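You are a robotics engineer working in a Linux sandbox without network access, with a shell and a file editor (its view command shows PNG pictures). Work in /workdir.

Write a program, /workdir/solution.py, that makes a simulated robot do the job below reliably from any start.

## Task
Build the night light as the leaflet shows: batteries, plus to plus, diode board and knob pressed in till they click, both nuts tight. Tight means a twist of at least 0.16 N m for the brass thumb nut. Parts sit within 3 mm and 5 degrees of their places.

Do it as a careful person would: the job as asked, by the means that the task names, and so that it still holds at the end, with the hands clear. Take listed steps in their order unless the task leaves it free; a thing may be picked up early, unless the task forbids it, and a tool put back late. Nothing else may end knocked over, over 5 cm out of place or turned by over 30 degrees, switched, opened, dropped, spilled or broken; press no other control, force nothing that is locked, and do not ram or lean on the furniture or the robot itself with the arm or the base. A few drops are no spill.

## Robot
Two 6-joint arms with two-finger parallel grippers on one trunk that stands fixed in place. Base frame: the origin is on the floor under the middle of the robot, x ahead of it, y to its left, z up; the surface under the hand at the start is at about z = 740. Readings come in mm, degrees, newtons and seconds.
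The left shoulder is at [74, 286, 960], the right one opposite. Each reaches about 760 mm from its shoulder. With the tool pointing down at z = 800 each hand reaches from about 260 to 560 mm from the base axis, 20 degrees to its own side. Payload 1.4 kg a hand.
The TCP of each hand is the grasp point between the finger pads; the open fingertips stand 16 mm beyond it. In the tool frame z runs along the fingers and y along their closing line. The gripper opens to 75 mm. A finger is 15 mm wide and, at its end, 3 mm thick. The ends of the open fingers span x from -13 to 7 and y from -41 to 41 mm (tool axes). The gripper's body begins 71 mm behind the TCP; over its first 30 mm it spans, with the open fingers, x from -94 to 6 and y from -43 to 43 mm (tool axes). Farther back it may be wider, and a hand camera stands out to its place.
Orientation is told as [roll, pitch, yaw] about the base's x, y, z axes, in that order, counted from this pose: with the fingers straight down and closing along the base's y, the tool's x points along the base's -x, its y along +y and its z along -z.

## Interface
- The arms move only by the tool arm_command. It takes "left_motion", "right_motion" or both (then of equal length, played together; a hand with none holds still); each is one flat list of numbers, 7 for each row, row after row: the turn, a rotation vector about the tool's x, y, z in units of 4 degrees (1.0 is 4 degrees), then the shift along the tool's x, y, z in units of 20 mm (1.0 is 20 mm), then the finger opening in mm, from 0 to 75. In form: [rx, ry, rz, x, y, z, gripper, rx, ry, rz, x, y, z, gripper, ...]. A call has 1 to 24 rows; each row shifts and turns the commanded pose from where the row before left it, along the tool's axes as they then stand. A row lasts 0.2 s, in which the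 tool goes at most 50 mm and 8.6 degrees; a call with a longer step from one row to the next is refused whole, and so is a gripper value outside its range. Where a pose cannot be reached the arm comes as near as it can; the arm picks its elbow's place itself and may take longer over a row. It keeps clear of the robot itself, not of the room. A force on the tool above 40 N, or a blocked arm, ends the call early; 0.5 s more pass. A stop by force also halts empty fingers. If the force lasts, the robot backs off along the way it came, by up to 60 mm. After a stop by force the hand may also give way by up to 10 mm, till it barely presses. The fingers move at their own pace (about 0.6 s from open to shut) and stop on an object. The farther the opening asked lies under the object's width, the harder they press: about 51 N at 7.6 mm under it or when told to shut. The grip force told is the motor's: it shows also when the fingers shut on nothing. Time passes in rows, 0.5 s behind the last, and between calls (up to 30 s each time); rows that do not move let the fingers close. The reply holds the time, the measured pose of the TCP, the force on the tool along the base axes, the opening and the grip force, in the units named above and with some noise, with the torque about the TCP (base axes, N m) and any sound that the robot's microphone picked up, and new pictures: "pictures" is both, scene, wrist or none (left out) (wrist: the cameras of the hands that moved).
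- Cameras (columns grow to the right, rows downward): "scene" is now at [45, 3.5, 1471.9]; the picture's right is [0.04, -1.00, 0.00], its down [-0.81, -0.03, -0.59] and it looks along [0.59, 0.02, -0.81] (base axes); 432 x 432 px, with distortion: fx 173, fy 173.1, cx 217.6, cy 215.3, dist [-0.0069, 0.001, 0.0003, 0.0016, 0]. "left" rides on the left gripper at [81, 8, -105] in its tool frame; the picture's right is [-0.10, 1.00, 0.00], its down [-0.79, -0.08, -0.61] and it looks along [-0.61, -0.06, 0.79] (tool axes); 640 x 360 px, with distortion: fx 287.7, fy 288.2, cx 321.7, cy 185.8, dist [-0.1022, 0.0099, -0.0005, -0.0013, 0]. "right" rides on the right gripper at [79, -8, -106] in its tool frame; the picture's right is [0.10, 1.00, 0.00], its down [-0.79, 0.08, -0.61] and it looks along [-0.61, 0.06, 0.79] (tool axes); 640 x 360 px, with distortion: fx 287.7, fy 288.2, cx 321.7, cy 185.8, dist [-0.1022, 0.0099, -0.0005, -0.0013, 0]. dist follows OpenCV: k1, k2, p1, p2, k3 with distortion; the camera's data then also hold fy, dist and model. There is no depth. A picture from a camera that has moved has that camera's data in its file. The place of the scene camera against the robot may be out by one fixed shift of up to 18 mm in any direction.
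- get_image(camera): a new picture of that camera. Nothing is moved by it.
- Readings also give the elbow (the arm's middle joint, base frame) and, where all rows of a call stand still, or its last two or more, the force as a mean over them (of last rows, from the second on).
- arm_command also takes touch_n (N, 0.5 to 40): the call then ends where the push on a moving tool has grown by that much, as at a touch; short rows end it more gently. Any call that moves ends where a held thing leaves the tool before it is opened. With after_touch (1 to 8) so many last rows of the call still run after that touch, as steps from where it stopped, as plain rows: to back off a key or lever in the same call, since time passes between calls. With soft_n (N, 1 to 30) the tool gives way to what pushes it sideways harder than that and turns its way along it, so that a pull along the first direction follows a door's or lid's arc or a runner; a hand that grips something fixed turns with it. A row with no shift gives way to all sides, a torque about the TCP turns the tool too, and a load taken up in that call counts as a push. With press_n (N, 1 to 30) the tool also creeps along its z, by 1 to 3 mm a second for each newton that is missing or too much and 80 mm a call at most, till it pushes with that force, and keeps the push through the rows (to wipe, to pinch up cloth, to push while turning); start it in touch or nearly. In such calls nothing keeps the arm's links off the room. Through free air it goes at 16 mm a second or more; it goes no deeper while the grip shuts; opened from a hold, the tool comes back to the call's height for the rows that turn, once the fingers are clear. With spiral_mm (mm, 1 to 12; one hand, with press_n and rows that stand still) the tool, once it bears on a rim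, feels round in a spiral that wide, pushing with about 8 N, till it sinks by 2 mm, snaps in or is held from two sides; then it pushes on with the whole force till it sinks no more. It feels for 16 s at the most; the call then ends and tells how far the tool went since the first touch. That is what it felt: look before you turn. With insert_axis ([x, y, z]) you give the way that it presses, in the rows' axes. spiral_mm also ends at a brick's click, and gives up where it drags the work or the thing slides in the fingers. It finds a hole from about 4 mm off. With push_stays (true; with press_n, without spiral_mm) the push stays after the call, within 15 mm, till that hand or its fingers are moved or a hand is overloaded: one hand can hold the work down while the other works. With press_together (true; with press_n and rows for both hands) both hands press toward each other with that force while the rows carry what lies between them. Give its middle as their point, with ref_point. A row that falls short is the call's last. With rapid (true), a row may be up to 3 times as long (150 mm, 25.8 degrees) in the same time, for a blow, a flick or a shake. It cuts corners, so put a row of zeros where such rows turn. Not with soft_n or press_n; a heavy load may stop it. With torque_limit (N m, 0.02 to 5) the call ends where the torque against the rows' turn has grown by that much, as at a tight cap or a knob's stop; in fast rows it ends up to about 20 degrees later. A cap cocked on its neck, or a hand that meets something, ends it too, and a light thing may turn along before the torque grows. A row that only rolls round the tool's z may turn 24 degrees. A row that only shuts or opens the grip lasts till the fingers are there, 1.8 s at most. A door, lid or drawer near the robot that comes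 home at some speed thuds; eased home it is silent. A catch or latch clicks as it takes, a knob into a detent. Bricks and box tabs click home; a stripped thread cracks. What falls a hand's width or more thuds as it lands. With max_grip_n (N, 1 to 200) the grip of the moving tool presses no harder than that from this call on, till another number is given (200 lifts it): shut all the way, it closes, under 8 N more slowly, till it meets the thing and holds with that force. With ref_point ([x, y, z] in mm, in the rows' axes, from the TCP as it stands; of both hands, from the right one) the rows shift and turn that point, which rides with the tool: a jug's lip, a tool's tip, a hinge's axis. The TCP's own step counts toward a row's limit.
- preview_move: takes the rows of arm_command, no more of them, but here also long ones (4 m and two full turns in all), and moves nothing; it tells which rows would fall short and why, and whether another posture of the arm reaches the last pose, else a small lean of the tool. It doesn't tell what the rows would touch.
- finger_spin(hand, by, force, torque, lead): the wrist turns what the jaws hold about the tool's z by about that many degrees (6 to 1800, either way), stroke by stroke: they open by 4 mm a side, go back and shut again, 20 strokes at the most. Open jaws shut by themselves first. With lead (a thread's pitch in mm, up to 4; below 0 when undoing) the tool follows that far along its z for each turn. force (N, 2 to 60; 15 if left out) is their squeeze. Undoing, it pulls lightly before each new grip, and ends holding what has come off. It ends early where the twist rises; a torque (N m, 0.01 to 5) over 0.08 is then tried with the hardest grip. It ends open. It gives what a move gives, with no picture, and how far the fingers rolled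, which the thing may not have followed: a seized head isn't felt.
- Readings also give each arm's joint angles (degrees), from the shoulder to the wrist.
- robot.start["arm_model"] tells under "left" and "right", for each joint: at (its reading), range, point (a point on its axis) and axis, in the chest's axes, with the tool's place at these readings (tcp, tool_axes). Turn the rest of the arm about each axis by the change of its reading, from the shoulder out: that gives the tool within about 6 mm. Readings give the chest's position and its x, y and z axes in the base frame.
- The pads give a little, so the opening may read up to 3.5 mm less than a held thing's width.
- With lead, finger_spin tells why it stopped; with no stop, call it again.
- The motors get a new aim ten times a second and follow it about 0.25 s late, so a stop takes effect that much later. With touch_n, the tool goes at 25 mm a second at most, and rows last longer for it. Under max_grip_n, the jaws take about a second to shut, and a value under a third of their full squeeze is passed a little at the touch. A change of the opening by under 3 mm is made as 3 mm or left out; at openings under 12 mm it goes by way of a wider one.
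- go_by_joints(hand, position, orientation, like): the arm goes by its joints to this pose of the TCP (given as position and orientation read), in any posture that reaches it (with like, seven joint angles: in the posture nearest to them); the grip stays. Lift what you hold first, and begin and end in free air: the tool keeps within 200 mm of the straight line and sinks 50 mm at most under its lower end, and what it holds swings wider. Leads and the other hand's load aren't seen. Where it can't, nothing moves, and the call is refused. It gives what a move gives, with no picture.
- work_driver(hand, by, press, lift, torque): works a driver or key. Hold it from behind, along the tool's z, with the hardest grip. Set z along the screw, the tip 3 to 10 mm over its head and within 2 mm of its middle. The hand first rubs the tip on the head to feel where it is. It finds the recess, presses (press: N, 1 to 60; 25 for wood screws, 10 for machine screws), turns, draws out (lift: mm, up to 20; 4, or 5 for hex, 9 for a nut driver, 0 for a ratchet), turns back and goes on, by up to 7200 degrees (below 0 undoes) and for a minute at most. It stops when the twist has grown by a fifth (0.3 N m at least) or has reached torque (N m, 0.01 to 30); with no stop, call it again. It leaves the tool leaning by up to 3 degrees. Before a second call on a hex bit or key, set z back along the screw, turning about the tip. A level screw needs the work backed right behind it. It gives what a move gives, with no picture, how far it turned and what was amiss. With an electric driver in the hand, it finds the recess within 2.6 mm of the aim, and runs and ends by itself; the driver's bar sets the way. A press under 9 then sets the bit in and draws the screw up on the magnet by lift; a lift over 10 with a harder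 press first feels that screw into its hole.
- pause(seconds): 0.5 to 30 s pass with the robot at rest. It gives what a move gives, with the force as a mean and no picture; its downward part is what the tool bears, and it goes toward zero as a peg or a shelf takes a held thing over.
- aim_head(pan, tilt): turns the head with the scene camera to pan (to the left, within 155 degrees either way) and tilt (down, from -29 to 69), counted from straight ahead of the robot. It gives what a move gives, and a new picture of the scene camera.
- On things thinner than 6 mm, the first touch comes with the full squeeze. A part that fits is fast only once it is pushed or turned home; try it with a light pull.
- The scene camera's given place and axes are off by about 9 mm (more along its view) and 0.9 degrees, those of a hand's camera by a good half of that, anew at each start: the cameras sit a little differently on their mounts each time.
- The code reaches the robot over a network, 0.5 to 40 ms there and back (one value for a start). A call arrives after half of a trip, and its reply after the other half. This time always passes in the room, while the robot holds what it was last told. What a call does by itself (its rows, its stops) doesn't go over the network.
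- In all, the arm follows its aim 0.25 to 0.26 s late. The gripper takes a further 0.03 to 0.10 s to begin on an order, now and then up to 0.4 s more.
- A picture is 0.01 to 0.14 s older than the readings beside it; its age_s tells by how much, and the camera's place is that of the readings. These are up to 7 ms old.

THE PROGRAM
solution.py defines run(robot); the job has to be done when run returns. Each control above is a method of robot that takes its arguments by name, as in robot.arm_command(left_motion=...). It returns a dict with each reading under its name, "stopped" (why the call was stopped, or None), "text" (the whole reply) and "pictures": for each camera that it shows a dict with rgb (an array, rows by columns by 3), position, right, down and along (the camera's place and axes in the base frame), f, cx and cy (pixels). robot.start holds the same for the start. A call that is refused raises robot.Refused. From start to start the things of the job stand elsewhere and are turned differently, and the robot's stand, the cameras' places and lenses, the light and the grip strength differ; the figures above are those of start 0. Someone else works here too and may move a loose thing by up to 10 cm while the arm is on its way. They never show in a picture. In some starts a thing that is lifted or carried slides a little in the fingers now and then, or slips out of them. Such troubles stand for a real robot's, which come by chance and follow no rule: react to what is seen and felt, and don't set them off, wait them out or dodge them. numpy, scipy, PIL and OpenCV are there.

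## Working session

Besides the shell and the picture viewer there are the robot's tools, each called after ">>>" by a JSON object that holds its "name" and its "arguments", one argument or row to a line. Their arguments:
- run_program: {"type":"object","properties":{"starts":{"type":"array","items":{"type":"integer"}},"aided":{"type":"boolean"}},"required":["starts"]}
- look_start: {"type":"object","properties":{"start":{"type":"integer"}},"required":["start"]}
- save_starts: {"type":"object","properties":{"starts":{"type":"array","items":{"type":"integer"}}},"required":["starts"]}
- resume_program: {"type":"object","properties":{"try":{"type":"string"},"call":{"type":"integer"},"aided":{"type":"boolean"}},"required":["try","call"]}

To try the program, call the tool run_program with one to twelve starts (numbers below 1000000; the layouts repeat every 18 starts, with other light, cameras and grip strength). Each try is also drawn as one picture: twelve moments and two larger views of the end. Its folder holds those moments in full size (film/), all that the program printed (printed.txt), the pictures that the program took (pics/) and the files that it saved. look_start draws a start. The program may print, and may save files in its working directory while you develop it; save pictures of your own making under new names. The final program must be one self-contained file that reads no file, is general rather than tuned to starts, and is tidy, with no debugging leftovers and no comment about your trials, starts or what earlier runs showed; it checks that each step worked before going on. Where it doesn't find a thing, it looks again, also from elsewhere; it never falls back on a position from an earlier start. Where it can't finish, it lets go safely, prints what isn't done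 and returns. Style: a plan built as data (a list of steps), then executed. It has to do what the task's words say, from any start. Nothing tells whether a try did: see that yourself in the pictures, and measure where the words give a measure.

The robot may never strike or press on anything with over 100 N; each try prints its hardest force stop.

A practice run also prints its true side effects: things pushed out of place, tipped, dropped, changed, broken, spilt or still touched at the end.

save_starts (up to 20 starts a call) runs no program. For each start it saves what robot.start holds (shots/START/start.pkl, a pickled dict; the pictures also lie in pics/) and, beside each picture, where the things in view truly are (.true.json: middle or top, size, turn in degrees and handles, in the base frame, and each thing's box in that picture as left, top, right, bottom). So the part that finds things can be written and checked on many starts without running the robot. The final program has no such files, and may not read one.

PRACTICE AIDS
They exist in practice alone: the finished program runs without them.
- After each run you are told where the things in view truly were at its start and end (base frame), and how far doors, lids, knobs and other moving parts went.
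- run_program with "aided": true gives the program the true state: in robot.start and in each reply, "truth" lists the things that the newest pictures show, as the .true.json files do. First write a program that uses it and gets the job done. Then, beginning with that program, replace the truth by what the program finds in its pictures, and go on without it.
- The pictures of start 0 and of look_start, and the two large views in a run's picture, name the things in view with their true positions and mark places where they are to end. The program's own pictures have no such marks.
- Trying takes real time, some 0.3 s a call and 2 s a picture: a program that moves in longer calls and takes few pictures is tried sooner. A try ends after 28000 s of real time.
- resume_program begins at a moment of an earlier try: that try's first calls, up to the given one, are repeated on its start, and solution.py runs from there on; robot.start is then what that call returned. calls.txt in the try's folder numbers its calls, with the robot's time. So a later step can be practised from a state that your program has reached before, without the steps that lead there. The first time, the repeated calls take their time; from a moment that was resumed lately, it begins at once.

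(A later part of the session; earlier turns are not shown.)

```bash
cd /workdir && cat src/m1_geometry.py src/m2_shapes.py src/m3_parts.py
```

```text
"""Builds the night light kit with two soft arms and their wrist cameras.

Lengths are in millimetres, angles in degrees, forces in newtons. Poses are 4x4
matrices, twists are [shift, turn]. One Kalman filter holds the errors of both
arms and cameras and the poses of all things; it is fed by fitting edge models
to the pictures. The job itself is the list PLAN at the end of the file.
"""
import contextlib
import functools
import itertools
from typing import Callable, NamedTuple

import cv2
import numpy as np
from scipy.optimize import linprog

RAD = np.pi / 180
TABLE_Z = 740.0
UP = np.array([0.0, 0.0, 1.0])


class Trouble(Exception):
    """A step did not work out; lost is a thing that has to be looked for anew."""

    def __init__(self, message, lost=None):
        super().__init__(message)
        self.lost = lost


# ---------------------------------------------------------------- geometry

def pose(shift=(0, 0, 0), turn=(0, 0, 0)):
    T = np.eye(4)
    T[:3, :3] = cv2.Rodrigues(np.asarray(turn, float) * RAD)[0]
    T[:3, 3] = shift
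    return T


def rx(angle):
    return pose(turn=(angle, 0, 0))


def ry(angle):
    return pose(turn=(0, angle, 0))


def rz(angle):
    return pose(turn=(0, 0, angle))


def at(x=0.0, y=0.0, z=0.0, yaw=0.0):
    return pose((x, y, z), (0, 0, yaw))


def from_twist(twist):
    return pose(twist[:3], twist[3:6])


def to_twist(T):
    return np.r_[T[:3, 3], cv2.Rodrigues(np.ascontiguousarray(T[:3, :3]))[0].ravel() / RAD]


def inverse(T):
    out = np.eye(4)
    out[:3, :3] = T[:3, :3].T
    out[:3, 3] = -T[:3, :3].T @ T[:3, 3]
    return out


def moved(T, points):
    return np.asarray(points, float) @ T[:3, :3].T + T[:3, 3]


def shifted(T, shift):
    out = T.copy()
    out[..., :3, 3] += shift
    return out


def adjoint(T):
    """Carries a twist from the frame T into the frame that T is given in."""
    out = np.zeros((6, 6))
    out[:3, :3] = out[3:, 3:] = T[:3, :3]
    out[:3, 3:] = RAD * np.cross(T[:3, 3], T[:3, :3].T).T
    return out


def yaw_of(T):
    return np.arctan2(T[1, 0], T[0, 0]) / RAD


def tilt_of(T):
    return np.arccos(np.clip(T[2, 2], -1, 1)) / RAD


def wrapped(angle):
    return (angle + 180) % 360 - 180


def unit(v):
    v = np.asarray(v, float)
    return v / (np.linalg.norm(v, axis=-1, keepdims=True) + 1e-12)


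# -------------------------------------------------------------- kinematics

DOWN = ry(180)
WRIST_TO_TCP = np.array([44.0, 0.0, 166.3])
FLANGE_TO_TOOL = DOWN @ pose(WRIST_TO_TCP)
UPPER_ARM, FOREARM, FOREARM_BEND, WRIST_LINK = 264.0, np.hypot(245, 60), np.arctan2(60, 245), 74.0
JOINT_LOW = np.array([-140.0, -22, 20, -86, 10, -116])
JOINT_HIGH = np.array([160.0, 112, 168, 86, 170, 116])
STAND_FRONT, STAND_TOP = 167.0, 866.0
HAND_CORNERS = np.array([(x, way * y, z) for way in (1, -1) for x, y, z in (
    (7, 45, 16), (7, 52, -45), (-15, 45, 0), (-35, 48, -20), (-55, 52, -35), (-75, 52, -44), (-98, 52, -48),
    (66, 22, -88), (96, 22, -88), (96, 22, -122))], float)
STIFFNESS = np.array([80.0, 80, 80, 10, 10, 10]) * RAD
SHOULDER = np.eye(6)[1]


def shoulder(sign):
    return np.array([60.0, 300.0 * sign, 960.0])


def read_pose(reply, side):
    roll, pitch, yaw = reply[side + "_orientation"]
    return pose(reply[side + "_position"]) @ rz(yaw) @ ry(pitch) @ rx(roll) @ DOWN


def pose_reading(T):
    """The position and the orientation that a tool pose reads as."""
    R = T @ DOWN
    angles = np.array([np.arctan2(R[2, 1], R[2, 2]), -np.arcsin(R[2, 0]), np.arctan2(R[1, 0], R[0, 0])]) / RAD
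    return {"position": T[:3, 3].tolist(), "orientation": angles.tolist()}


def hinge(shift, axis, angle):
    """Poses that shift and then turn about a coordinate axis, for angles of any shape."""
    T = np.zeros(np.shape(angle) + (4, 4)) + np.eye(4)
    i, j = (axis + 1) % 3, (axis + 2) % 3
    T[..., i, i] = T[..., j, j] = np.cos(angle * RAD)
    T[..., j, i], T[..., i, j], T[..., :3, 3] = np.sin(angle * RAD), -np.sin(angle * RAD), shift
    return T


def chain(sign, q):
    """The tool's pose, and a point and the axis of each joint, for joint angles of any leading shape."""
    links = ((shoulder(sign), 2, -sign, 0), ((20, 0, 0), 1, 1, 0), ((0, 0, UPPER_ARM), 1, 1, 90),
             ((245, 0, 60), 1, 1, 90), ((0, 0, -WRIST_LINK), 0, sign, 90), ((0, 0, 0), 2, sign, 0))
    T, points, axes = np.eye(4), [], []
    for angle, (shift, axis, way, zero) in zip(np.moveaxis(q, -1, 0), links):
        T = T @ hinge(shift, axis, way * (angle - zero))
        points.append(T[..., :3, 3])
        axes.append(way * T[..., :3, axis])
    return T @ FLANGE_TO_TOOL, np.stack(points, -2), np.stack(axes, -2)


def joints_for(sign, T):
    """Joint angles for tool poses of any leading shape; NaN where out of reach."""
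    R = T[..., :3, :3]
    w = T[..., :3, 3] - R @ WRIST_TO_TCP - shoulder(sign)
    swing = np.arctan2(w[..., 1], w[..., 0])
    c, s = np.cos(swing)[..., None], np.sin(swing)[..., None]
    M = R @ DOWN[:3, :3]
    ahead, across = c * M[..., 0, :] + s * M[..., 1, :], c * M[..., 1, :] - s * M[..., 0, :]
    pitch = np.arctan2(ahead[..., 2], M[..., 2, 2])
    lean = np.arcsin(np.clip(-across[..., 2], -1, 1))
    roll = np.arctan2(across[..., 0], across[..., 1])
    out = np.hypot(w[..., 0], w[..., 1]) + WRIST_LINK * np.sin(pitch) - 20
    up = w[..., 2] + WRIST_LINK * np.cos(pitch)
    cosine = (out ** 2 + up ** 2 - UPPER_ARM ** 2 - FOREARM ** 2) / (2 * UPPER_ARM * FOREARM)
    bend = np.where(abs(cosine) < 1, np.arccos(np.clip(cosine, -1, 1)), np.nan)
    q2 = np.arctan2(out, up) - np.arctan2(FOREARM * np.sin(bend), UPPER_ARM + FOREARM * np.cos(bend))
    q3 = bend + FOREARM_BEND
    return np.stack([-sign * swing, q2, q3, pitch + np.pi - q2 - q3,
                     np.pi / 2 + sign * lean, sign * roll], -1) / RAD


def read_motors(reply, side, sign):
    """The joint angles that agree best with both the rounded angles and the rounded pose of a reply."""
    q = np.delete(reply[side + "_joint angles"], 2)
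    (tool, points, axes), T = chain(sign, q), read_pose(reply, side)
    J = np.c_[RAD * np.cross(axes, tool[:3, 3] - points), axes]
    miss = np.r_[(T - tool)[:3, 3], to_twist(T @ inverse(tool))[3:]]
    return q + np.linalg.solve(J @ J.T + np.eye(6), J @ miss)


def joint_room(q):
    """Degrees left to the nearest joint limit."""
    return np.nan_to_num(np.minimum(q - JOINT_LOW, JOINT_HIGH - q), nan=-99).min(-1)


def stand_gap(sign, q, sink=0.0):
    """How far the hand stays from the robot's own stand, even if it is sent lower by sink."""
    tool = chain(sign, q)[0]
    corners = HAND_CORNERS @ np.swapaxes(tool[..., :3, :3], -1, -2) + tool[..., None, :3, 3]
    return np.maximum(corners[..., 0] - STAND_FRONT, corners[..., 2] - sink - STAND_TOP).min(-1)


def weight_torques(sign, q):
    """Roughly the torques (N m) that the arm's own weight puts on joints 2 to 5."""
    tool, points, axes = chain(sign, q)
    masses = ((1.0, moved(tool, (-44, 0, -110)), 5), (0.8, points[3], 3), (1.2, points[2], 2))
    out = np.zeros(6)
    for mass, centre, last in masses:
        out[:last] += (axes * np.cross(centre - points, (0, 0, -9.8e-3 * mass))).sum(1)[:last]
    return out[1:5]


# ------------------------------------------------------------- edge models
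# A shape gives the edges that show from an eye point, one row for each sample:
# position, tangent, outward direction, and the colour in which the inside is
# richer than the outside.

DARK, LIGHT, GREY = (-1, -1, -1), (1, 1, 1), (-1, -0.3, 0.3)
WHITE, WOOD, WALNUT = (0, 0.3, 1), (1, 1, 0.5), (1, 0.2, -0.6)
YELLOW, BRASS = (0.6, 0.5, -1), (0.25, 0.1, -1)
BLUE, GREEN, RUSSET = (-1, -0.4, 0.8), (-1, 0.5, -0.6), (0.8, -1, -0.3)
# The panes' colours are blind to the edges between pale wood and its dark slots.
AMBER, LEAF, AZURE = (1, -0.7, -0.55), (-0.78, 1, -0.2), (-0.65, 0, 1)


def rounded(half_x, half_y, radius=0.0, centre=(0, 0), step=3.0):
    """Points and outward normals along a rectangle with round corners."""
    points, normals = [], []
    for normal, reach, half in (((1, 0), half_x, half_y), ((0, 1), half_y, half_x),
                                ((-1, 0), half_x, half_y), ((0, -1), half_y, half_x)):
        normal, along = np.array(normal, float), np.array([-normal[1], normal[0]], float)
        count = int(round(2 * (half - radius) / step))
        for s in (np.arange(count) + 0.5) / max(count, 1) * 2 - 1:
            points.append(normal * reach + along * s * (half - radius))
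            normals.append(normal)
        count = max(3, int(round(radius * np.pi / 2 / step))) if radius else 0
        for angle in (np.arange(count) + 0.5) / max(count, 1) * np.pi / 2:
            out = normal * np.cos(angle) + along * np.sin(angle)
            points.append(normal * (reach - radius) + along * (half - radius) + out * radius)
            normals.append(out)
    return np.array(points) + centre, np.array(normals)


def circle(radius, centre=(0, 0), step=2.0):
    return rounded(radius, radius, radius, centre, step)


def polygon(corners, step=3.0):
    """Points and outward normals along an open, counter-clockwise chain of corners."""
    points, normals = [], []
    for a, b in zip(np.array(corners[:-1], float), np.array(corners[1:], float)):
        count = max(1, int(np.linalg.norm(b - a) / step))
        for s in (np.arange(count) + 1) / (count + 1):
            points.append(a + (b - a) * s)
            normals.append(unit([b[1] - a[1], a[0] - b[0]]))
    return np.array(points), np.array(normals)


def stroke(half_x, half_y, centre, count=3):
    """Points and outward normals on the two sides of a stroke along y."""
    points = [(way * half_x, y) for way in (1, -1) for y in np.linspace(-half_y, half_y, count)]
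    return np.array(points) + centre, np.sign(points) * (1, 0)


def inward(outline):
    return outline[0], -outline[1]


def flat_edges(outline, z, colour):
    points, normals = outline
    zero = np.zeros(len(points))
    return np.c_[points, zero + z, -normals[:, 1], normals[:, 0], zero, normals, zero,
                 np.tile(unit(colour), (len(points), 1))]


def mark(outline, z, colour):
    """An outline that shows whole on a top face."""
    edges = flat_edges(outline, z, colour)
    return lambda eye: edges


def prism(outline, bottom, top, colour, top_colour=None):
    """The silhouette of an upright wall."""
    low, high = flat_edges(outline, bottom, colour), flat_edges(outline, top, top_colour or colour)

    def seen(eye):
        facing = (unit(eye - high[:, :3]) * high[:, 6:9]).sum(1)
        return np.concatenate([edges[facing < 0] if beyond else edges[facing > 0.06]
                               for edges, beyond in ((low, eye[2] < bottom), (high, eye[2] > top))])
    return seen


def brink(outline, z, colour, least=0.1):
    """The upper edge of a wall, where that wall shows."""
    edges = flat_edges(outline, z, colour)
    return lambda eye: edges[(unit(eye - edges[:, :3]) * edges[:, 6:9]).sum(1) > least]


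def rod(start, end, radius, colour, step=2.0):
    """The two side lines of a cylinder."""
    start, end = np.array(start, float), np.array(end, float)
    axis, count = unit(end - start), max(2, int(np.linalg.norm(end - start) / step))
    spine = start + (end - start) * ((np.arange(count) + 0.5) / count)[:, None]

    def seen(eye):
        toward = eye - start - axis * ((eye - start) @ axis)
        sine = radius / max(np.linalg.norm(toward), radius * 1.01)
        sides = [unit(toward) * sine + np.cross(axis, unit(toward)) * way * np.sqrt(1 - sine ** 2)
                 for way in (1, -1)]
        return np.concatenate([np.c_[spine + out * radius, np.tile(np.r_[axis, out, unit(colour)], (count, 1))]
                               for out in sides])
    return seen


def turned(T, shape):
    """A shape that is given in the frame T."""
    back = inverse(T)

    def seen(eye):
        e = shape(moved(back, eye))
        return np.c_[moved(T, e[:, :3]), e[:, 3:6] @ T[:3, :3].T, e[:, 6:9] @ T[:3, :3].T, e[:, 9:]]
    return seen


def box(x, y, z):
    return np.array([x, y, z], float).T


# The outer front edge and the inner back edge of a finger, from its tip on:
# tool x, distance from the pad's plane, tool z.
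FINGER_FRONT = np.array([(6.7, 2.8, 15.8), (7.0, 7.4, -11.4), (8.6, 16.0, -36.5)])
FINGER_BACK = np.array([(-3.9, 0.2, 16.6), (-17.7, 0.2, 1.1), (-46.8, 2.0, -32.0)])


def finger_edges(opening):
    rows = []
    for way in (1, -1):
        def place(p):
            return np.array([p[0], way * (p[1] + opening / 2), p[2]])
        tip = [FINGER_FRONT[0] * (1, 0.35, 1), FINGER_FRONT[0] * (1, 0.65, 1)]
        lines = [(tip, (0, 0, 1), 3), (FINGER_FRONT[0:2], (0, way, 0), 12), (FINGER_FRONT[1:3], (0, way, 0), 16)]
        if opening > 28:
            lines += [(FINGER_BACK[0:2], (0, -way, 0), 12), (FINGER_BACK[1:3], (0, -way, 0), 12)]
        for (a, b), out, count in lines:
            a, b = place(a), place(b)
            rows += [np.r_[a + (b - a) * s, unit(b - a), out, unit(DARK)] for s in np.linspace(0.12, 0.88, count)]
    return np.array(rows)


def hand_solids(opening):
    """Boxes that cover a hand up to its wrist, in the tool's frame."""
    slabs = ((-12, 6, 8, 18), (-20, 8, 0, 8), (-30, 10, -12, 0), (-44, 15, -26, -12), (-70, 22, -42, -26), (-98, 28, -52, -42))
    fingers = [box((back, 9), sorted((way * opening / 2, way * (opening / 2 + thick))), zs) for back, thick, *zs in slabs for way in (1, -1)]
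    return fingers + [box((-100, 9), (-52, 52), (-86, -48)), box((-100, 12), (-55, 55), (-290, -86)), box((0, 108), (-28, 28), (-135, -79))]


def finger_corners(opening, way):
    """Corners of the two convex pieces of a finger."""
    inner = FINGER_FRONT * (1, 0, 1)
    root = [(7, 30, -52), (7, 0, -52), (-90, 0, -48), (-90, 25, -48)]
    pieces = (np.r_[FINGER_FRONT[:2], inner[:2], FINGER_BACK[:2]],
              np.r_[FINGER_FRONT[1:], inner[1:], FINGER_BACK[1:], root])
    return [(piece + (0, opening / 2, 0)) * (1, way, 1) for piece in pieces]


# ------------------------------------------------------------------- parts
# Every part has its origin in the middle of its underside, with x along its
# length; a battery has it in its centre, with x toward the plus end.

FEET, BASE_WEIGHT = 3.0, 7.0
SLATE_TOP, DECK, LAYER = 7.75, 14.55, 10.0
POST_X, POST_TOP, SHAFT_X, SHAFT_TOP = 104.0, 52.0, -24.0, 55.0
SLOT_X, SLOT_PITCH = 40.0, 16.0
CLIP_X, CLIP_Y, CLIP_FLOOR = -62.0, 11.5, 18.2
RAIL_TOP = 16.0
PLATE, WINDOW = rounded(117, 29, 10.3), inward(rounded(92, 23.1))


class Kind:
    """What one sort of thing looks like, the boxes that it fills, and the axis about which it is round.

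    If it is boxy, the boxes also tell which of its own edges it hides. In other light it may show other shapes.
    """

    def __init__(self, name, shapes, solids, spins=None, boxy=True, other_shapes=None):
        self.name, self.solids, self.spins = name, np.array(solids), spins
        self.looks = [shapes, other_shapes] if other_shapes else [shapes]
        self.boxy = boxy and spins is None
        self.low, self.high = self.solids[:, 0].min(0), self.solids[:, 1].max(0)
        self.corners = np.array(list(itertools.product(*zip(self.low, self.high))))

    def edges(self, eye, look=0):
        return np.concatenate([shape(eye) for shape in self.looks[look]])


def post_holes():
    return [mark(circle(3.05, (x, 0), 1.5), LAYER, DARK) for x in (-POST_X, POST_X)]


def slots(z):
    return [mark(rounded(40, 1.95, 0, (SLOT_X, y), 2.5), z, DARK) for y in (-SLOT_PITCH, 0, SLOT_PITCH)]


def ring_solids(bottom, top):
    return ([box((-92, 92), ys, (bottom, top)) for ys in ((-29, -23), (23, 29))]
            + [box(xs, (-29, 29), (bottom, top)) for xs in ((-117, -92), (92, 117))])


def base_kind(layers, wired=True):
    """The base with so many of its three layers on it, and with the diode board or without."""
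    top = DECK + layers * LAYER
    shapes = [prism(rounded(125, 45), -0.4, SLATE_TOP, DARK)]
    shapes += [mark(stroke(1.1, 1.6, (x, -37)), 8.5, LIGHT) for x in (-24, -13, -9, -4.1, 3.1, 9.5, 20.6, 24.6, 29.5)]
    shapes += [[mark(PLATE, top, WALNUT)],
               [mark(PLATE, top, WALNUT), brink(WINDOW, top, LIGHT)],
               [prism(rim, top - LAYER, top, WHITE) for rim in (PLATE, WINDOW)],
               [mark(PLATE, top, WOOD), *slots(top), brink(PLATE, top - LAYER, DARK, 0.3), brink(PLATE, top - 2 * LAYER, LIGHT, 0.3)]][layers]
    solids = [box((-125, 125), (-45, 45), (-FEET, SLATE_TOP)), box((-28, -20), (-4, 4), (DECK, SHAFT_TOP)),
              box((-117, 117), (-29, 29), (SLATE_TOP, top if layers == 3 else DECK))]
    solids += [box((x - 3, x + 3), (-3, 3), (DECK, POST_TOP)) for x in (-POST_X, POST_X)]
    if layers < 3:
        shapes += [prism(rounded(6.5, 6.5, 0, (SHAFT_X - 0.4, 0), 2), DECK, 27.2, GREEN)]
        solids += [box((-31, -17), (-7, 7), (DECK, 27))]
        solids += [box((x - 1, x + 1), (y - 5, y + 5), (DECK, 28.5)) for x in (-89, -35) for y in (-CLIP_Y, CLIP_Y)]
        solids += [box((-67, -57), (y - 2, y + 2), (DECK, 32)) for y in (-20.5, -2.2, 2.2, 20.5)]
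        solids += ring_solids(DECK, top) if layers else [box((x - 2, x + 2), (-2, 2), (DECK, 23)) for x in (SLOT_X - 35, SLOT_X + 35)]
    if wired and layers < 3:
        shapes += [turned(at(SLOT_X, 0, DECK), DIODE.edges)]
        solids += list(DIODE.solids + (SLOT_X, 0, DECK))
    for y in () if layers else (-CLIP_Y, CLIP_Y):
        shapes += [mark(rounded(3.9, 1.3, 0, (-79, y), 2), DECK, LIGHT), mark(stroke(1.2, 2.5, (-45, y + 0.6), 2), DECK, LIGHT),
                   mark(stroke(3.5, 0.3, (-45, y + 0.6), 2), DECK, LIGHT), prism(stroke(8, 5, (CLIP_X, y), 5), DECK, CLIP_FLOOR, GREY)]
    return Kind("base", shapes, solids)


def walnut_frame_kind():
    shapes = [shape for rim in (PLATE, WINDOW) for shape in (prism(rim, 0, LAYER, DARK, RUSSET), brink(rim, LAYER, LIGHT))]
    return Kind("walnut frame", shapes + post_holes(), ring_solids(0, LAYER))


def white_frame_kind():
    """Its walls show where they are lit or stand before something dark; else only its face does."""
    walls, face = [prism(rim, 0, LAYER, WHITE) for rim in (PLATE, WINDOW)], [mark(rim, LAYER, WHITE) for rim in (PLATE, WINDOW)]
    return Kind("white frame", walls + post_holes(), ring_solids(0, LAYER), other_shapes=face + post_holes())


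def top_kind():
    shapes = [mark(PLATE, LAYER, WOOD), mark(circle(4.3, (SHAFT_X, 0), 1.5), LAYER, DARK)]
    return Kind("top plate", shapes + slots(LAYER) + post_holes(), [box((-117, 117), (-29, 29), (0, LAYER))])


def diode_kind():
    lamps = [mark(rounded(2.2, 2.2, 0, (x, y), 4), 10.6, YELLOW) for x in (-32, -16, 0, 16, 32) for y in (-16, 0, 16)]
    return Kind("diode board", lamps + [mark(rounded(48, 21, 3.5), 10, WHITE)], [box((-48, 48), (-21, 21), (0, 10))])


def battery_kind():
    lying = ry(90)

    def rim(x, colour, way, on_skyline):
        """The arc of the mantle at x, with the colour on its side against the way."""
        ring = flat_edges(circle(7, step=1.5), 0, colour)
        radial = ring[:, 6:9] @ lying[:3, :3].T
        edges = np.c_[radial * 6.75 + (x, 0, 0), np.cross((1, 0, 0), radial), np.tile((way, 0, 0), (len(ring), 1)), ring[:, 9:]]

        def seen(eye):
            facing = (unit(eye - edges[:, :3]) * radial).sum(1)
            if on_skyline and (eye[0] - x) * way > 0:
                return np.c_[edges[:, :6], radial, edges[:, 9:]][facing < -0.35]
            return edges[facing > 0.35]
        return seen
    shapes = [rod((-24, 0, 0), (8, 0, 0), 6.85, BLUE), rod((11, 0, 0), (23, 0, 0), 7.2, WHITE),
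              rim(-25, BLUE, -1, True), rim(9.7, BLUE, 1, False), rim(23.8, WHITE, 1, True)]
    return Kind("battery", shapes, [box((-25, 25), (-7, 7), (-7, 7))], spins=0)


def round_kind(name, radius, bottom, top, colour):
    shapes = [prism(circle(radius, step=1.0), bottom, top, colour), rod((0, 0, bottom + 1), (0, 0, top - 1), radius + 0.1, colour)]
    return Kind(name, shapes, [box((-radius, radius), (-radius, radius), (0, 14))], spins=2)


def pane_kind(name, colour, half_outline):
    """A pane stands in its x-z plane; the outline runs up its +x side from the shoulder."""
    corners = [(0, 0), (39, 0), (39, 18), *half_outline]
    faces = turned(rx(90), prism(polygon(corners + [(-x, z) for x, z in corners[-2::-1]]), -2, 2, colour))
    ends, rim = flat_edges(stroke(46, 1.2, (0, 0), 4), 18, colour), polygon(half_outline, 1)[0]

    def seen(eye):
        edges = np.r_[faces(eye), ends]
        x, y, z = (edges[:, :3] + np.multiply.outer(np.arange(-89, 90, 2), unit(eye - edges[:, :3]))).T
        top = np.interp(abs(x), *np.transpose(half_outline[:0:-1]), right=0)
        return edges[~((abs(y) < 1.9) & (z < top - 0.5) & (z > np.where(abs(x) < 38.5, 0.5, 18.5))).any(1)]
    levels = np.r_[18, np.linspace(half_outline[1][1], half_outline[-1][1], 7)]
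    slabs = [(rim[rim[:, 1] > low + 2, 0].max(), (low, high)) for low, high in itertools.pairwise(levels)]
    return Kind(name, [seen], [box((-half, half), (-2, 2), zs) for half, zs in [(39, (0, 18)), *slabs]], boxy=False)


TOP, DIODE, BATTERY = top_kind(), diode_kind(), battery_kind()
WALNUT_FRAME, WHITE_FRAME = walnut_frame_kind(), white_frame_kind()
LAYERS = [WALNUT_FRAME, WHITE_FRAME, TOP]
# The base takes on a new look with each of these parts.
BASE, GROWTH = base_kind(0, False), dict(zip([DIODE, *LAYERS], map(base_kind, range(4))))
STAGES = [BASE, *GROWTH.values()]
NUT = round_kind("nut", 11.55, 3.7, 13.4, BRASS)
KNOB = round_kind("knob", 9.65, -0.6, 13.1, DARK)
SUN = [(27 * np.cos(a * RAD), 32 + 27 * np.sin(a * RAD)) for a in range(0, 91, 10)]
ORANGE_PANE = pane_kind("orange pane", AMBER, [(46, 18), (46, 31)] + SUN)
GREEN_PANE = pane_kind("green pane", LEAF, [(46, 18), (46, 46.5), (33, 78), (21, 52), (0, 94)])
BLUE_PANE = pane_kind("blue pane", AZURE, [(46, 18), (46, 82), (32, 104), (22, 94), (0, 128)])
PANES = [ORANGE_PANE, GREEN_PANE, BLUE_PANE]
PANE_BOARD = Kind("pane board",
                  [mark(polygon([(-135, -8), (-135, -122)], 4), 6, WALNUT), mark(polygon([(-127, -130), (127, -130)], 4), 6, WALNUT),
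                   mark(polygon([(135, -122), (135, -8)], 4), 6, WALNUT), mark(polygon([(135, 8), (135, 122)], 4), 20, WALNUT),
                   mark(polygon([(127, 130), (-127, 130)], 4), 20, WALNUT), mark(polygon([(-135, 122), (-135, 8)], 4), 20, WALNUT),
                   brink(polygon([(-127, 0), (127, 0)], 4), 20, LIGHT)],
                  [box((-135, 135), (-130, 130), (0, 6)), box((-135, 135), (0, 130), (0, 20))]
                  + [box((-99, -79), (y - 1.5, y + 1.5), (0, 10)) for y in (-40, -60, -90, -110)])
FRAME_BOARD = Kind("frame board", [mark(rounded(135, 130, 8, step=4), 6, WALNUT)],
                   [box((-135, 135), (-130, 130), (0, 6))] + [box((x - 5, x + 5), (-126, 126), (0, RAIL_TOP)) for x in (-96, 96)])
```

```bash
cd /workdir && cat src/m4_belief.py
```

```text
# ------------------------------------------------------------------ belief

class Belief:
    """Error-state Kalman filter. Its members own a slice of the state each."""

    SIZE = 200

    def __init__(self):
        self.P = np.zeros((self.SIZE, self.SIZE))
        self.members, self.used = [], 0

    def enrol(self, member, count):
        self.members.append(member)
        self.used += count
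        return slice(self.used - count, self.used)

    def reset(self, slot, covariance):
        self.P[slot, :] = self.P[:, slot] = 0
        self.P[slot, slot] = covariance

    @contextlib.contextmanager
    def supposing(self):
        """Whatever is learnt within this context is forgotten after it."""
        saved = [(owner, {name: value.copy() if isinstance(value, np.ndarray) else value for name, value in vars(owner).items()})
                 for owner in (self, *self.members)]
        yield
        for owner, state in saved:
            vars(owner).update(state)

    def absorb(self, linearise, information, gradient):
        """Takes in a quadratic cost on a deviation; linearise() gives the deviation and its Jacobian."""
        total = np.zeros(self.SIZE)
        for _ in range(3):
            deviation, A = linearise()
            gain = self.P @ A.T @ np.linalg.inv(np.eye(len(A)) + information @ A @ self.P @ A.T)
            step = -gain @ (gradient + information @ (deviation - A @ total)) - total
            total += step
            for member in self.members:
                member.correct(step[member.slot])
        self.P -= gain @ information @ A @ self.P
        self.P = (self.P + self.P.T) / 2


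class Thing:
    """A thing whose pose is known relative to its holder: an arm, another thing or the room."""

    def __init__(self, belief, kind):
        self.belief, self.kind, self.name = belief, kind, kind.name
        self.holder, self.local, self.known = None, np.eye(4), False
        self.slot = belief.enrol(self, 6)

    @property
    def pose(self):
        return self.local if self.holder is None else self.holder.pose @ self.local

    @property
    def position(self):
        return self.pose[:3, 3]

    def correct(self, step):
        self.local = self.local @ from_twist(step)

    def twists(self):
        """How the state's errors move the thing in the room."""
        out = np.zeros((6, Belief.SIZE)) if self.holder is None else self.holder.twists()
        out[:, self.slot] += adjoint(self.pose)
        return out

    def noise(self, sigma, frame):
        A = adjoint(inverse(self.pose) @ (pose(self.position) if frame is None else frame)) * sigma
        if self.kind.spins is not None:
            A[3 + self.kind.spins] = 0
        return A @ A.T

    def put(self, T, sigma, holder=None, frame=None):
        """Sets the pose, with errors sigma in the given frame (the room's axes by default)."""
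        self.holder, self.known = holder, True
        self.local = T if holder is None else inverse(holder.pose) @ T
        self.belief.reset(self.slot, self.noise(sigma, frame))

    def forget(self):
        """Leaves the pose as a mere hint of where to look."""
        self.local, self.holder, self.known = self.pose, None, False

    def loosen(self, sigma, frame=None):
        self.belief.P[self.slot, self.slot] += self.noise(sigma, frame)


def camera_pose(picture):
    left, _, right = np.linalg.svd(np.array([picture[k] for k in ("right", "down", "along")]).T)
    T = pose(picture["position"])
    T[:3, :3] = left @ right
    return T


class ArmModel:
    """Where an arm's tool and camera truly are, given the motors' readings."""

    OFFSET, SAG, MOUNT, LENS, SLACK, STANCE = (slice(a, b) for a, b in itertools.pairwise((0, 6, 10, 16, 19, 25, 31)))
    SIGMA = np.array([0.5, 0.25, 0.2, 2.7, 1.8, 2.7, 0.03, 0.06, 0.25, 0.3, 3, 3, 6, 0.5, 0.4, 0.4, 0.4, 1.5, 1.5])
    SLACK_SIGMA = np.array([0.13, 0.08, 0.1, 0.13, 0.13, 0.13])
    BACKLASH = np.array([0.17, 0.07, 0.05, 0.11, 0.12, 0.11])

    def __init__(self, belief, side, reply, picture):
        self.belief, self.side, self.sign = belief, side, 1 if side == "left" else -1
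        self.slot, self.errors = belief.enrol(self, 31), np.zeros(31)
        self.errors[self.SAG] = 0.05, 0.1, 0.8, 0.5
        # However far the joints are off, the tool's place reads about right in the middle of the arm's range.
        self.middle = at(400, 300 * self.sign, 850)
        home = joints_for(self.sign, self.middle @ DOWN)
        tool, points, axes = chain(self.sign, home)
        self.errors[self.STANCE] = *(tool - chain(self.sign, home + self.bias(home))[0])[:3, 3], 0, -0.55, 0
        spread = np.eye(31)
        spread[self.STANCE][:3, self.OFFSET] = -RAD * np.cross(axes, tool[:3, 3] - points).T
        spread *= np.r_[self.SIGMA, self.SLACK_SIGMA, 1.5, 1.5, 1.5, 0.2, 0.3, 0]
        belief.reset(self.slot, spread @ spread.T)
        self.mount = inverse(read_pose(reply, side)) @ camera_pose(picture)
        self.motors = read_motors(reply, side, self.sign)
        self.lag, self.opening = np.zeros(6), reply[side + "_opening"]

    def correct(self, step):
        self.errors += step

    def bias(self, motors):
        """True joint angles less the motors' angles, apart from the backlash."""
        out = self.errors[self.OFFSET] + self.errors[self.SLACK]
        out[1:5] += self.errors[self.SAG] * weight_torques(self.sign, motors)
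        return out

    @property
    def stance(self):
        """How the whole arm is displaced."""
        return self.middle @ from_twist(self.errors[self.STANCE]) @ inverse(self.middle)

    def chain(self, joints):
        """The tool's pose and the joints' points and axes, for true joint angles."""
        (tool, points, axes), T = chain(self.sign, joints), self.stance
        return T @ tool, moved(T, points), axes @ T[:3, :3].T

    def joints_for(self, T):
        """True joint angles for tool poses."""
        return joints_for(self.sign, inverse(self.stance) @ T)

    @property
    def joints(self):
        return self.motors + self.bias(self.motors) - self.BACKLASH * self.lag

    @property
    def pose(self):
        return self.chain(self.joints)[0]

    @property
    def eye(self):
        """The camera's pose in the tool's frame."""
        return self.mount @ from_twist(self.errors[self.MOUNT])

    @property
    def camera(self):
        return self.pose @ self.eye

    @property
    def lens(self):
        return self.errors[self.LENS]

    def twists(self):
        _, points, axes = self.chain(self.joints)
        screws = np.c_[RAD * np.cross(points, axes), axes].T
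        out = np.zeros((6, Belief.SIZE))
        own = out[:, self.slot]
        own[:, self.OFFSET] = own[:, self.SLACK] = screws
        own[:, self.SAG] = screws[:, 1:5] * weight_torques(self.sign, self.motors)
        own[:, self.STANCE] = adjoint(self.middle)
        return out

    def camera_twists(self):
        """How the state's errors move the camera and change its lens."""
        out = np.r_[self.twists(), np.zeros((3, Belief.SIZE))]
        own = out[:, self.slot]
        own[:6, self.MOUNT] = adjoint(self.camera)
        own[6:, self.LENS] = np.eye(3)
        return out

    def strain(self, degrees):
        """Allows for the arm having been bent by a load."""
        index = np.arange(Belief.SIZE)[self.slot][self.SLACK]
        self.belief.P[index, index] += degrees ** 2

    def take_reading(self, reply, command=None):
        """Follows the motors; the play in a joint is partly drawn anew when it moves."""
        motors = read_motors(reply, self.side, self.sign)
        travel = abs(motors - self.motors)
        self.lag = np.clip(self.lag + np.where(travel > 0.08, motors - self.motors, 0) / 0.2, -1, 1)
        if command is not None:
            self.lag = np.where(travel > 1, np.clip((command - motors) * 2, -1, 1), self.lag)
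        keep = np.exp(-travel.max() / 25) * np.where(travel > 0.08, 0.9, 0.99)
        index = np.arange(Belief.SIZE)[self.slot][self.SLACK]
        self.errors[self.SLACK] *= keep
        P = self.belief.P
        P[index, :] *= keep[:, None]
        P[:, index] *= keep
        P[index, index] += (1 - keep ** 2) * self.SLACK_SIGMA ** 2
        self.motors, self.opening = motors, reply[self.side + "_opening"]


# ------------------------------------------------------------------ vision

def sample(image, pixels, how=cv2.INTER_LINEAR):
    pixels = np.asarray(pixels, np.float32)
    flat = pixels.reshape(-1, pixels.shape[-2], 2)
    return cv2.remap(image, flat, None, how).reshape(pixels.shape[:-1] + image.shape[2:])


def hidden(points, eye, T, solids, margin=-0.4):
    """Which points lie behind boxes, given in the frame T, as seen from the eye."""
    back = inverse(T)
    start = moved(back, points)[:, None]
    ray = moved(back, eye) - start
    ray = np.where(abs(ray) < 1e-9, 1e-9, ray)
    a, b = (solids[:, 0] - margin - start) / ray, (solids[:, 1] + margin - start) / ray
    enter, leave = np.minimum(a, b).max(2), np.maximum(a, b).min(2)
    return ((enter < leave) & (leave > 0.02) & (enter < 1)).any(1)


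class Hand:
    """An arm's hand, as a thing of exactly known pose."""

    name, known, holder = "hand", True, None

    def __init__(self, arm):
        edges = finger_edges(arm.opening)
        self.kind = Kind(self.name, [lambda eye: edges], hand_solids(arm.opening))
        self.arm, self.twists = arm, arm.twists

    @property
    def pose(self):
        return self.arm.pose


class View:
    """One picture. It is valid until its camera moves."""

    def __init__(self, source, picture, things):
        self.source, self.picture, self.things = source, picture, things
        self.rgb = picture["rgb"]
        self.smooth = cv2.GaussianBlur(self.rgb.astype(np.float32), (0, 0), 0.8)
        self.slopes = [cv2.Sobel(self.smooth, cv2.CV_32F, dx, 1 - dx, scale=1 / 8) for dx in (1, 0)]
        self.draw_mask()

    def draw_mask(self):
        """Marks the pixels that show the room rather than the gripper."""
        self.free = np.ones(self.rgb.shape[:2], np.uint8)
        if isinstance(self.source, ArmModel):
            body = np.array([(x, y, -56) for x in (-98, 7) for y in (-50, 0, 50)] + [(7, -50, -70), (7, 50, -70)])
            for corners in [body] + [c for way in (1, -1) for c in finger_corners(self.source.opening, way)]:
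                pixels = self.project(moved(inverse(self.source.eye), corners))
                cv2.fillConvexPoly(self.free, cv2.convexHull(pixels.round().astype(np.int32)), 0)
            self.free[-60:] = 0
            self.free = cv2.erode(self.free, np.ones((9, 9)))

    def project(self, points, lens_change=0):
        """Pixels of points in the camera's frame."""
        zoom, right, down = self.source.lens + lens_change
        p = self.picture
        k1, k2, p1, p2, k3 = p["dist"]
        depth = np.maximum(points[..., 2], 0.45 * np.hypot(points[..., 0], points[..., 1]) + 1)
        x, y = points[..., 0] / depth, points[..., 1] / depth
        r = x * x + y * y
        bend = 1 + r * (k1 + r * (k2 + r * k3))
        return np.stack([p["f"] * (1 + zoom / 100) * (x * bend + 2 * p1 * x * y + p2 * (r + 2 * x * x)) + p["cx"] + right,
                         p["fy"] * (1 + zoom / 100) * (y * bend + 2 * p2 * x * y + p1 * (r + 2 * y * y)) + p["cy"] + down], -1)

    def pixels(self, points):
        return self.project(moved(inverse(self.source.camera), points))

    def shows(self, pixels, margin=4):
        return ((pixels > margin) & (pixels < np.array(self.free.shape[::-1]) - 1 - margin)).all(-1)

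    def open_to(self, points, but=None):
        """Which points of the room are in plain sight."""
        pixels = self.pixels(points)
        good = self.shows(pixels)
        good[good] = self.free[tuple(pixels[good].round().astype(int).T[::-1])] > 0
        eye = self.source.camera[:3, 3]
        for other in self.things:
            if other.known and other is not but and good.any():
                margin = 1.3 if other.holder is self.source else -0.4
                good[good] = ~hidden(points[good], eye, other.pose, other.kind.solids, margin)
        return good

    def visible_edges(self, thing, relative, look=0):
        eye = inverse(relative)[:3, 3]
        edges = thing.kind.edges(eye, look)
        if not isinstance(thing, Hand):
            edges = edges[self.open_to(moved(self.source.camera @ relative, edges[:, :3]), but=thing)]
            if thing.kind.boxy:
                edges = edges[~hidden(edges[:, :3], eye, np.eye(4), thing.kind.solids)]
        return edges

    def prominence(self, thing):
        """How much of a thing shows, and from how near."""
        relative = inverse(self.source.camera) @ thing.pose
        return len(self.visible_edges(thing, relative)) / np.linalg.norm(relative[:3, 3])

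    def outline(self, edges, relative, lens_change):
        """Pixels of edge samples and their outward normals in the picture."""
        here, ahead, outside = (self.project(moved(relative, edges[:, :3] + 0.05 * step), lens_change)
                                for step in (0, edges[:, 3:6], edges[:, 6:9]))
        normals = unit((ahead - here)[:, ::-1] * (1, -1))
        return here, normals * np.where((normals * (outside - here)).sum(1) < 0, -1, 1)[:, None]

    def contrast(self, pixels, normals, colours, how=cv2.INTER_LINEAR):
        """How steeply the colours fall off along the normals."""
        return -sum((sample(slope, pixels, how) * colours).sum(-1) * normals[..., k] for k, slope in enumerate(self.slopes))

    def slide(self, pixels, normals, colours, reach, swing):
        """Shifts and turns an outline in the picture to where it meets the most contrast."""
        pick = slice(None, None, 1 + len(pixels) // 120)
        centre = pixels.mean(0)
        radius = np.linalg.norm(pixels - centre, axis=1).max()
        steps = np.arange(-int(reach / 2), int(reach / 2) + 1) * 2.0
        shifts = np.stack(np.meshgrid(steps, steps), -1).reshape(-1, 1, 2)
        best, count = (-np.inf, pixels), min(6, int(swing * RAD * radius / 3))
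        for angle in np.arange(-count, count + 1) * swing / max(count, 1):
            placed = (pixels - centre) @ rz(angle)[:2, :2].T + centre
            score = np.clip(self.contrast(placed[pick] + shifts, normals[pick], colours[pick]), -3, 7).mean(1)
            score -= 0.3 * ((shifts ** 2).sum((1, 2)) / reach ** 2 + (angle / swing) ** 2)
            if score.max() > best[0]:
                best = score.max(), placed + shifts[score.argmax()]
        return best[1]

    def snap(self, pixels, normals, colours, reach):
        """The nearest strong edge along each normal, and its strength."""
        offsets = np.arange(-reach - 0.5, reach + 0.6, 0.5)
        slope = self.contrast(pixels[:, None] + normals[:, None] * offsets[:, None],
                              normals[:, None], colours[:, None], cv2.INTER_CUBIC)
        before, mid, after = slope[:, :-2], slope[:, 1:-1], slope[:, 2:]
        peaks = np.where((mid >= before) & (mid > after), mid, 0) * np.exp(-0.5 * (offsets[1:-1] / reach) ** 2)
        k = np.arange(len(pixels)), peaks.argmax(1)
        offset = offsets[1:-1][k[1]] + 0.25 * (before[k] - after[k]) / np.minimum(before[k] - 2 * mid[k] + after[k], -1e-6)
        return pixels + normals * np.clip(offset, -reach - 1, reach + 1)[:, None], peaks[k]

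    def relation(self, thing):
        """The thing's pose in the camera, and how the state's errors change it and the lens."""
        A = self.source.camera_twists()
        A[:6] = adjoint(inverse(thing.pose)) @ (thing.twists() - A[:6])
        return inverse(self.source.camera) @ thing.pose, A

    def fit(self, thing):
        """Fits a thing's edges near where it is believed to be; None if too little of it shows."""
        fits = [self.fit_look(thing, look) for look in range(len(thing.kind.looks))]
        return max(filter(None, fits), key=lambda found: (found.surprise < 5, found.share), default=None)

    def fit_look(self, thing, look):
        start, A = self.relation(thing)
        prior = 2 * A @ self.source.belief.P @ A.T
        edges = self.visible_edges(thing, start, look)
        if len(edges) < 14:
            return None

        def distances(change, points, targets, normals):
            def across(c):
                return ((self.project(moved(start @ from_twist(c), points), c[6:]) - targets) * normals).sum(1)
            errors = across(change)
            return errors, np.array([(across(change + 1e-3 * e) - errors) / 1e-3 for e in np.eye(9)]).T

        change = np.zeros(9)
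        pixels, normals = self.outline(edges, start, 0)
        J = distances(change, edges[:, :3], pixels, normals)[1]
        spread = 2.2 * np.sqrt(((J @ prior) * J).sum(1).max())
        reaches = [r for r in (7, 4.5) if r < spread] + [3, 2]
        if spread > 6:
            reaches.insert(0, None)
        for reach in reaches:
            relative = start @ from_twist(change)
            edges = self.visible_edges(thing, relative, look)
            if len(edges) < 14:
                return None
            pixels, normals = self.outline(edges, relative, change[6:])
            if reach is None:
                swing = min(12.0, 2 * np.sqrt(np.diag(prior)[3:6].max())) + 0.1
                targets, trust = self.slide(pixels, normals, edges[:, 9:], min(spread, 50), swing), np.ones(len(edges))
            else:
                targets, strength = self.snap(pixels, normals, edges[:, 9:], reach)
                trust = np.where(strength > 1.5, np.minimum(strength / 6, 1), 0)
            scale, bloat = 0.15 * (reach or 40) + 0.1, 0.0
            for _ in range(3):
                errors, J = distances(change, edges[:, :3], targets, normals)
                weights = trust / (1 + ((errors - bloat) / scale) ** 2) / (0.3 ** 2 * max(1, len(edges) / 40))
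                # Blur moves all edges in or out by a common amount, which is left open.
                common = weights / (weights.sum() + 0.35 ** -2)
                weighted = J * weights[:, None] - np.outer(weights, common @ J)
                information, gradient = J.T @ weighted, errors @ weighted
                step = -prior @ np.linalg.solve(np.eye(9) + information @ prior, gradient - information @ change) - change
                change, gradient, errors = change + step, gradient + information @ step, errors + J @ step
                bloat = common @ errors
        matched = (trust > 0) & (abs(errors - bloat) < 0.8)
        # The model's size and squareness are only so good, which matters for small things.
        blur = 0.4 / np.linalg.norm(edges[:, :3] - edges[:, :3].mean(0), axis=1).max()
        depth = np.r_[inverse(relative)[:3, 3] * blur, np.zeros(6)]
        flaws = np.outer(depth, depth) + np.diag(np.r_[[0.08] * 3, [0.3 * blur / RAD] * 3, 0, 0, 0] ** 2)
        soften = np.linalg.inv(np.eye(9) + information @ flaws)
        return Fit(start @ from_twist(change), self.source.lens + change[6:], soften @ information, soften @ gradient,
                   matched.mean(), matched.sum(), np.sqrt(max(-change @ gradient, 0)))

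    def track(self, thing, slip=None, frame=None, least=0.55, only_slips=False):
        """Corrects the belief by this picture. True if the thing is there, False if not, None if out of sight.

        Where that explains the picture better, the thing is taken to have slipped, by about slip in the frame.
        If nothing else explains it, the arm is taken to have bent as well.
        """
        belief, best = self.source.belief, None
        before, seen = belief.P.copy(), None
        for scale, bend in ((0, 0),) if slip is None else ((0, 0), (0.25, 0), (1, 0), (0.25, 0.2), (1, 0.4)):
            if bend and best and best[0].share >= least:
                break
            if scale:
                thing.loosen(np.multiply(slip, scale), frame)
                self.source.strain(bend)
            found = self.fit(thing)
            if found:
                seen = False
                if found.surprise < 5 and (not best or found.beats(best[0])):
                    best = found, scale, belief.P.copy()
            belief.P[:] = before
            if best and best[0].share > 0.94:
                break
        note(f"    [{CALLS[0]}{self.source.side[0]}] {thing.name} {bool(best and best[0].share >= least) or seen}", best and f"{best[0].share:.2f}/{best[0].count}/{best[0].surprise:.1f} slip {best[1]}", "" if best or not found else f"{found.share:.2f}/{found.count}/{found.surprise:.1f}")  # dbg
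        if not best or best[0].share < least:
            return seen
        if best[1] or not only_slips:
            belief.P[:] = best[2]
            self.accept(thing, best[0])
        return True

    def accept(self, thing, found):
        def linearise():
            relative, A = self.relation(thing)
            return np.r_[to_twist(inverse(found.relative) @ relative), self.source.lens - found.lens], A
        self.source.belief.absorb(linearise, found.information, found.gradient)


class Fit:
    """The outcome of fitting an edge model: the pose in the camera and the cost around it."""

    def __init__(self, relative, lens, information, gradient, share, count, surprise):
        self.relative, self.lens, self.information, self.gradient = relative, lens, information, gradient
        self.share, self.count, self.surprise = share, count, surprise

    def beats(self, other):
        """Whether it matches clearly more edges than another fit, and leaves clearly fewer unmatched."""
        return self.count > 1.04 * other.count + 3 and 1 - self.share < 0.75 * (1 - other.share)
```

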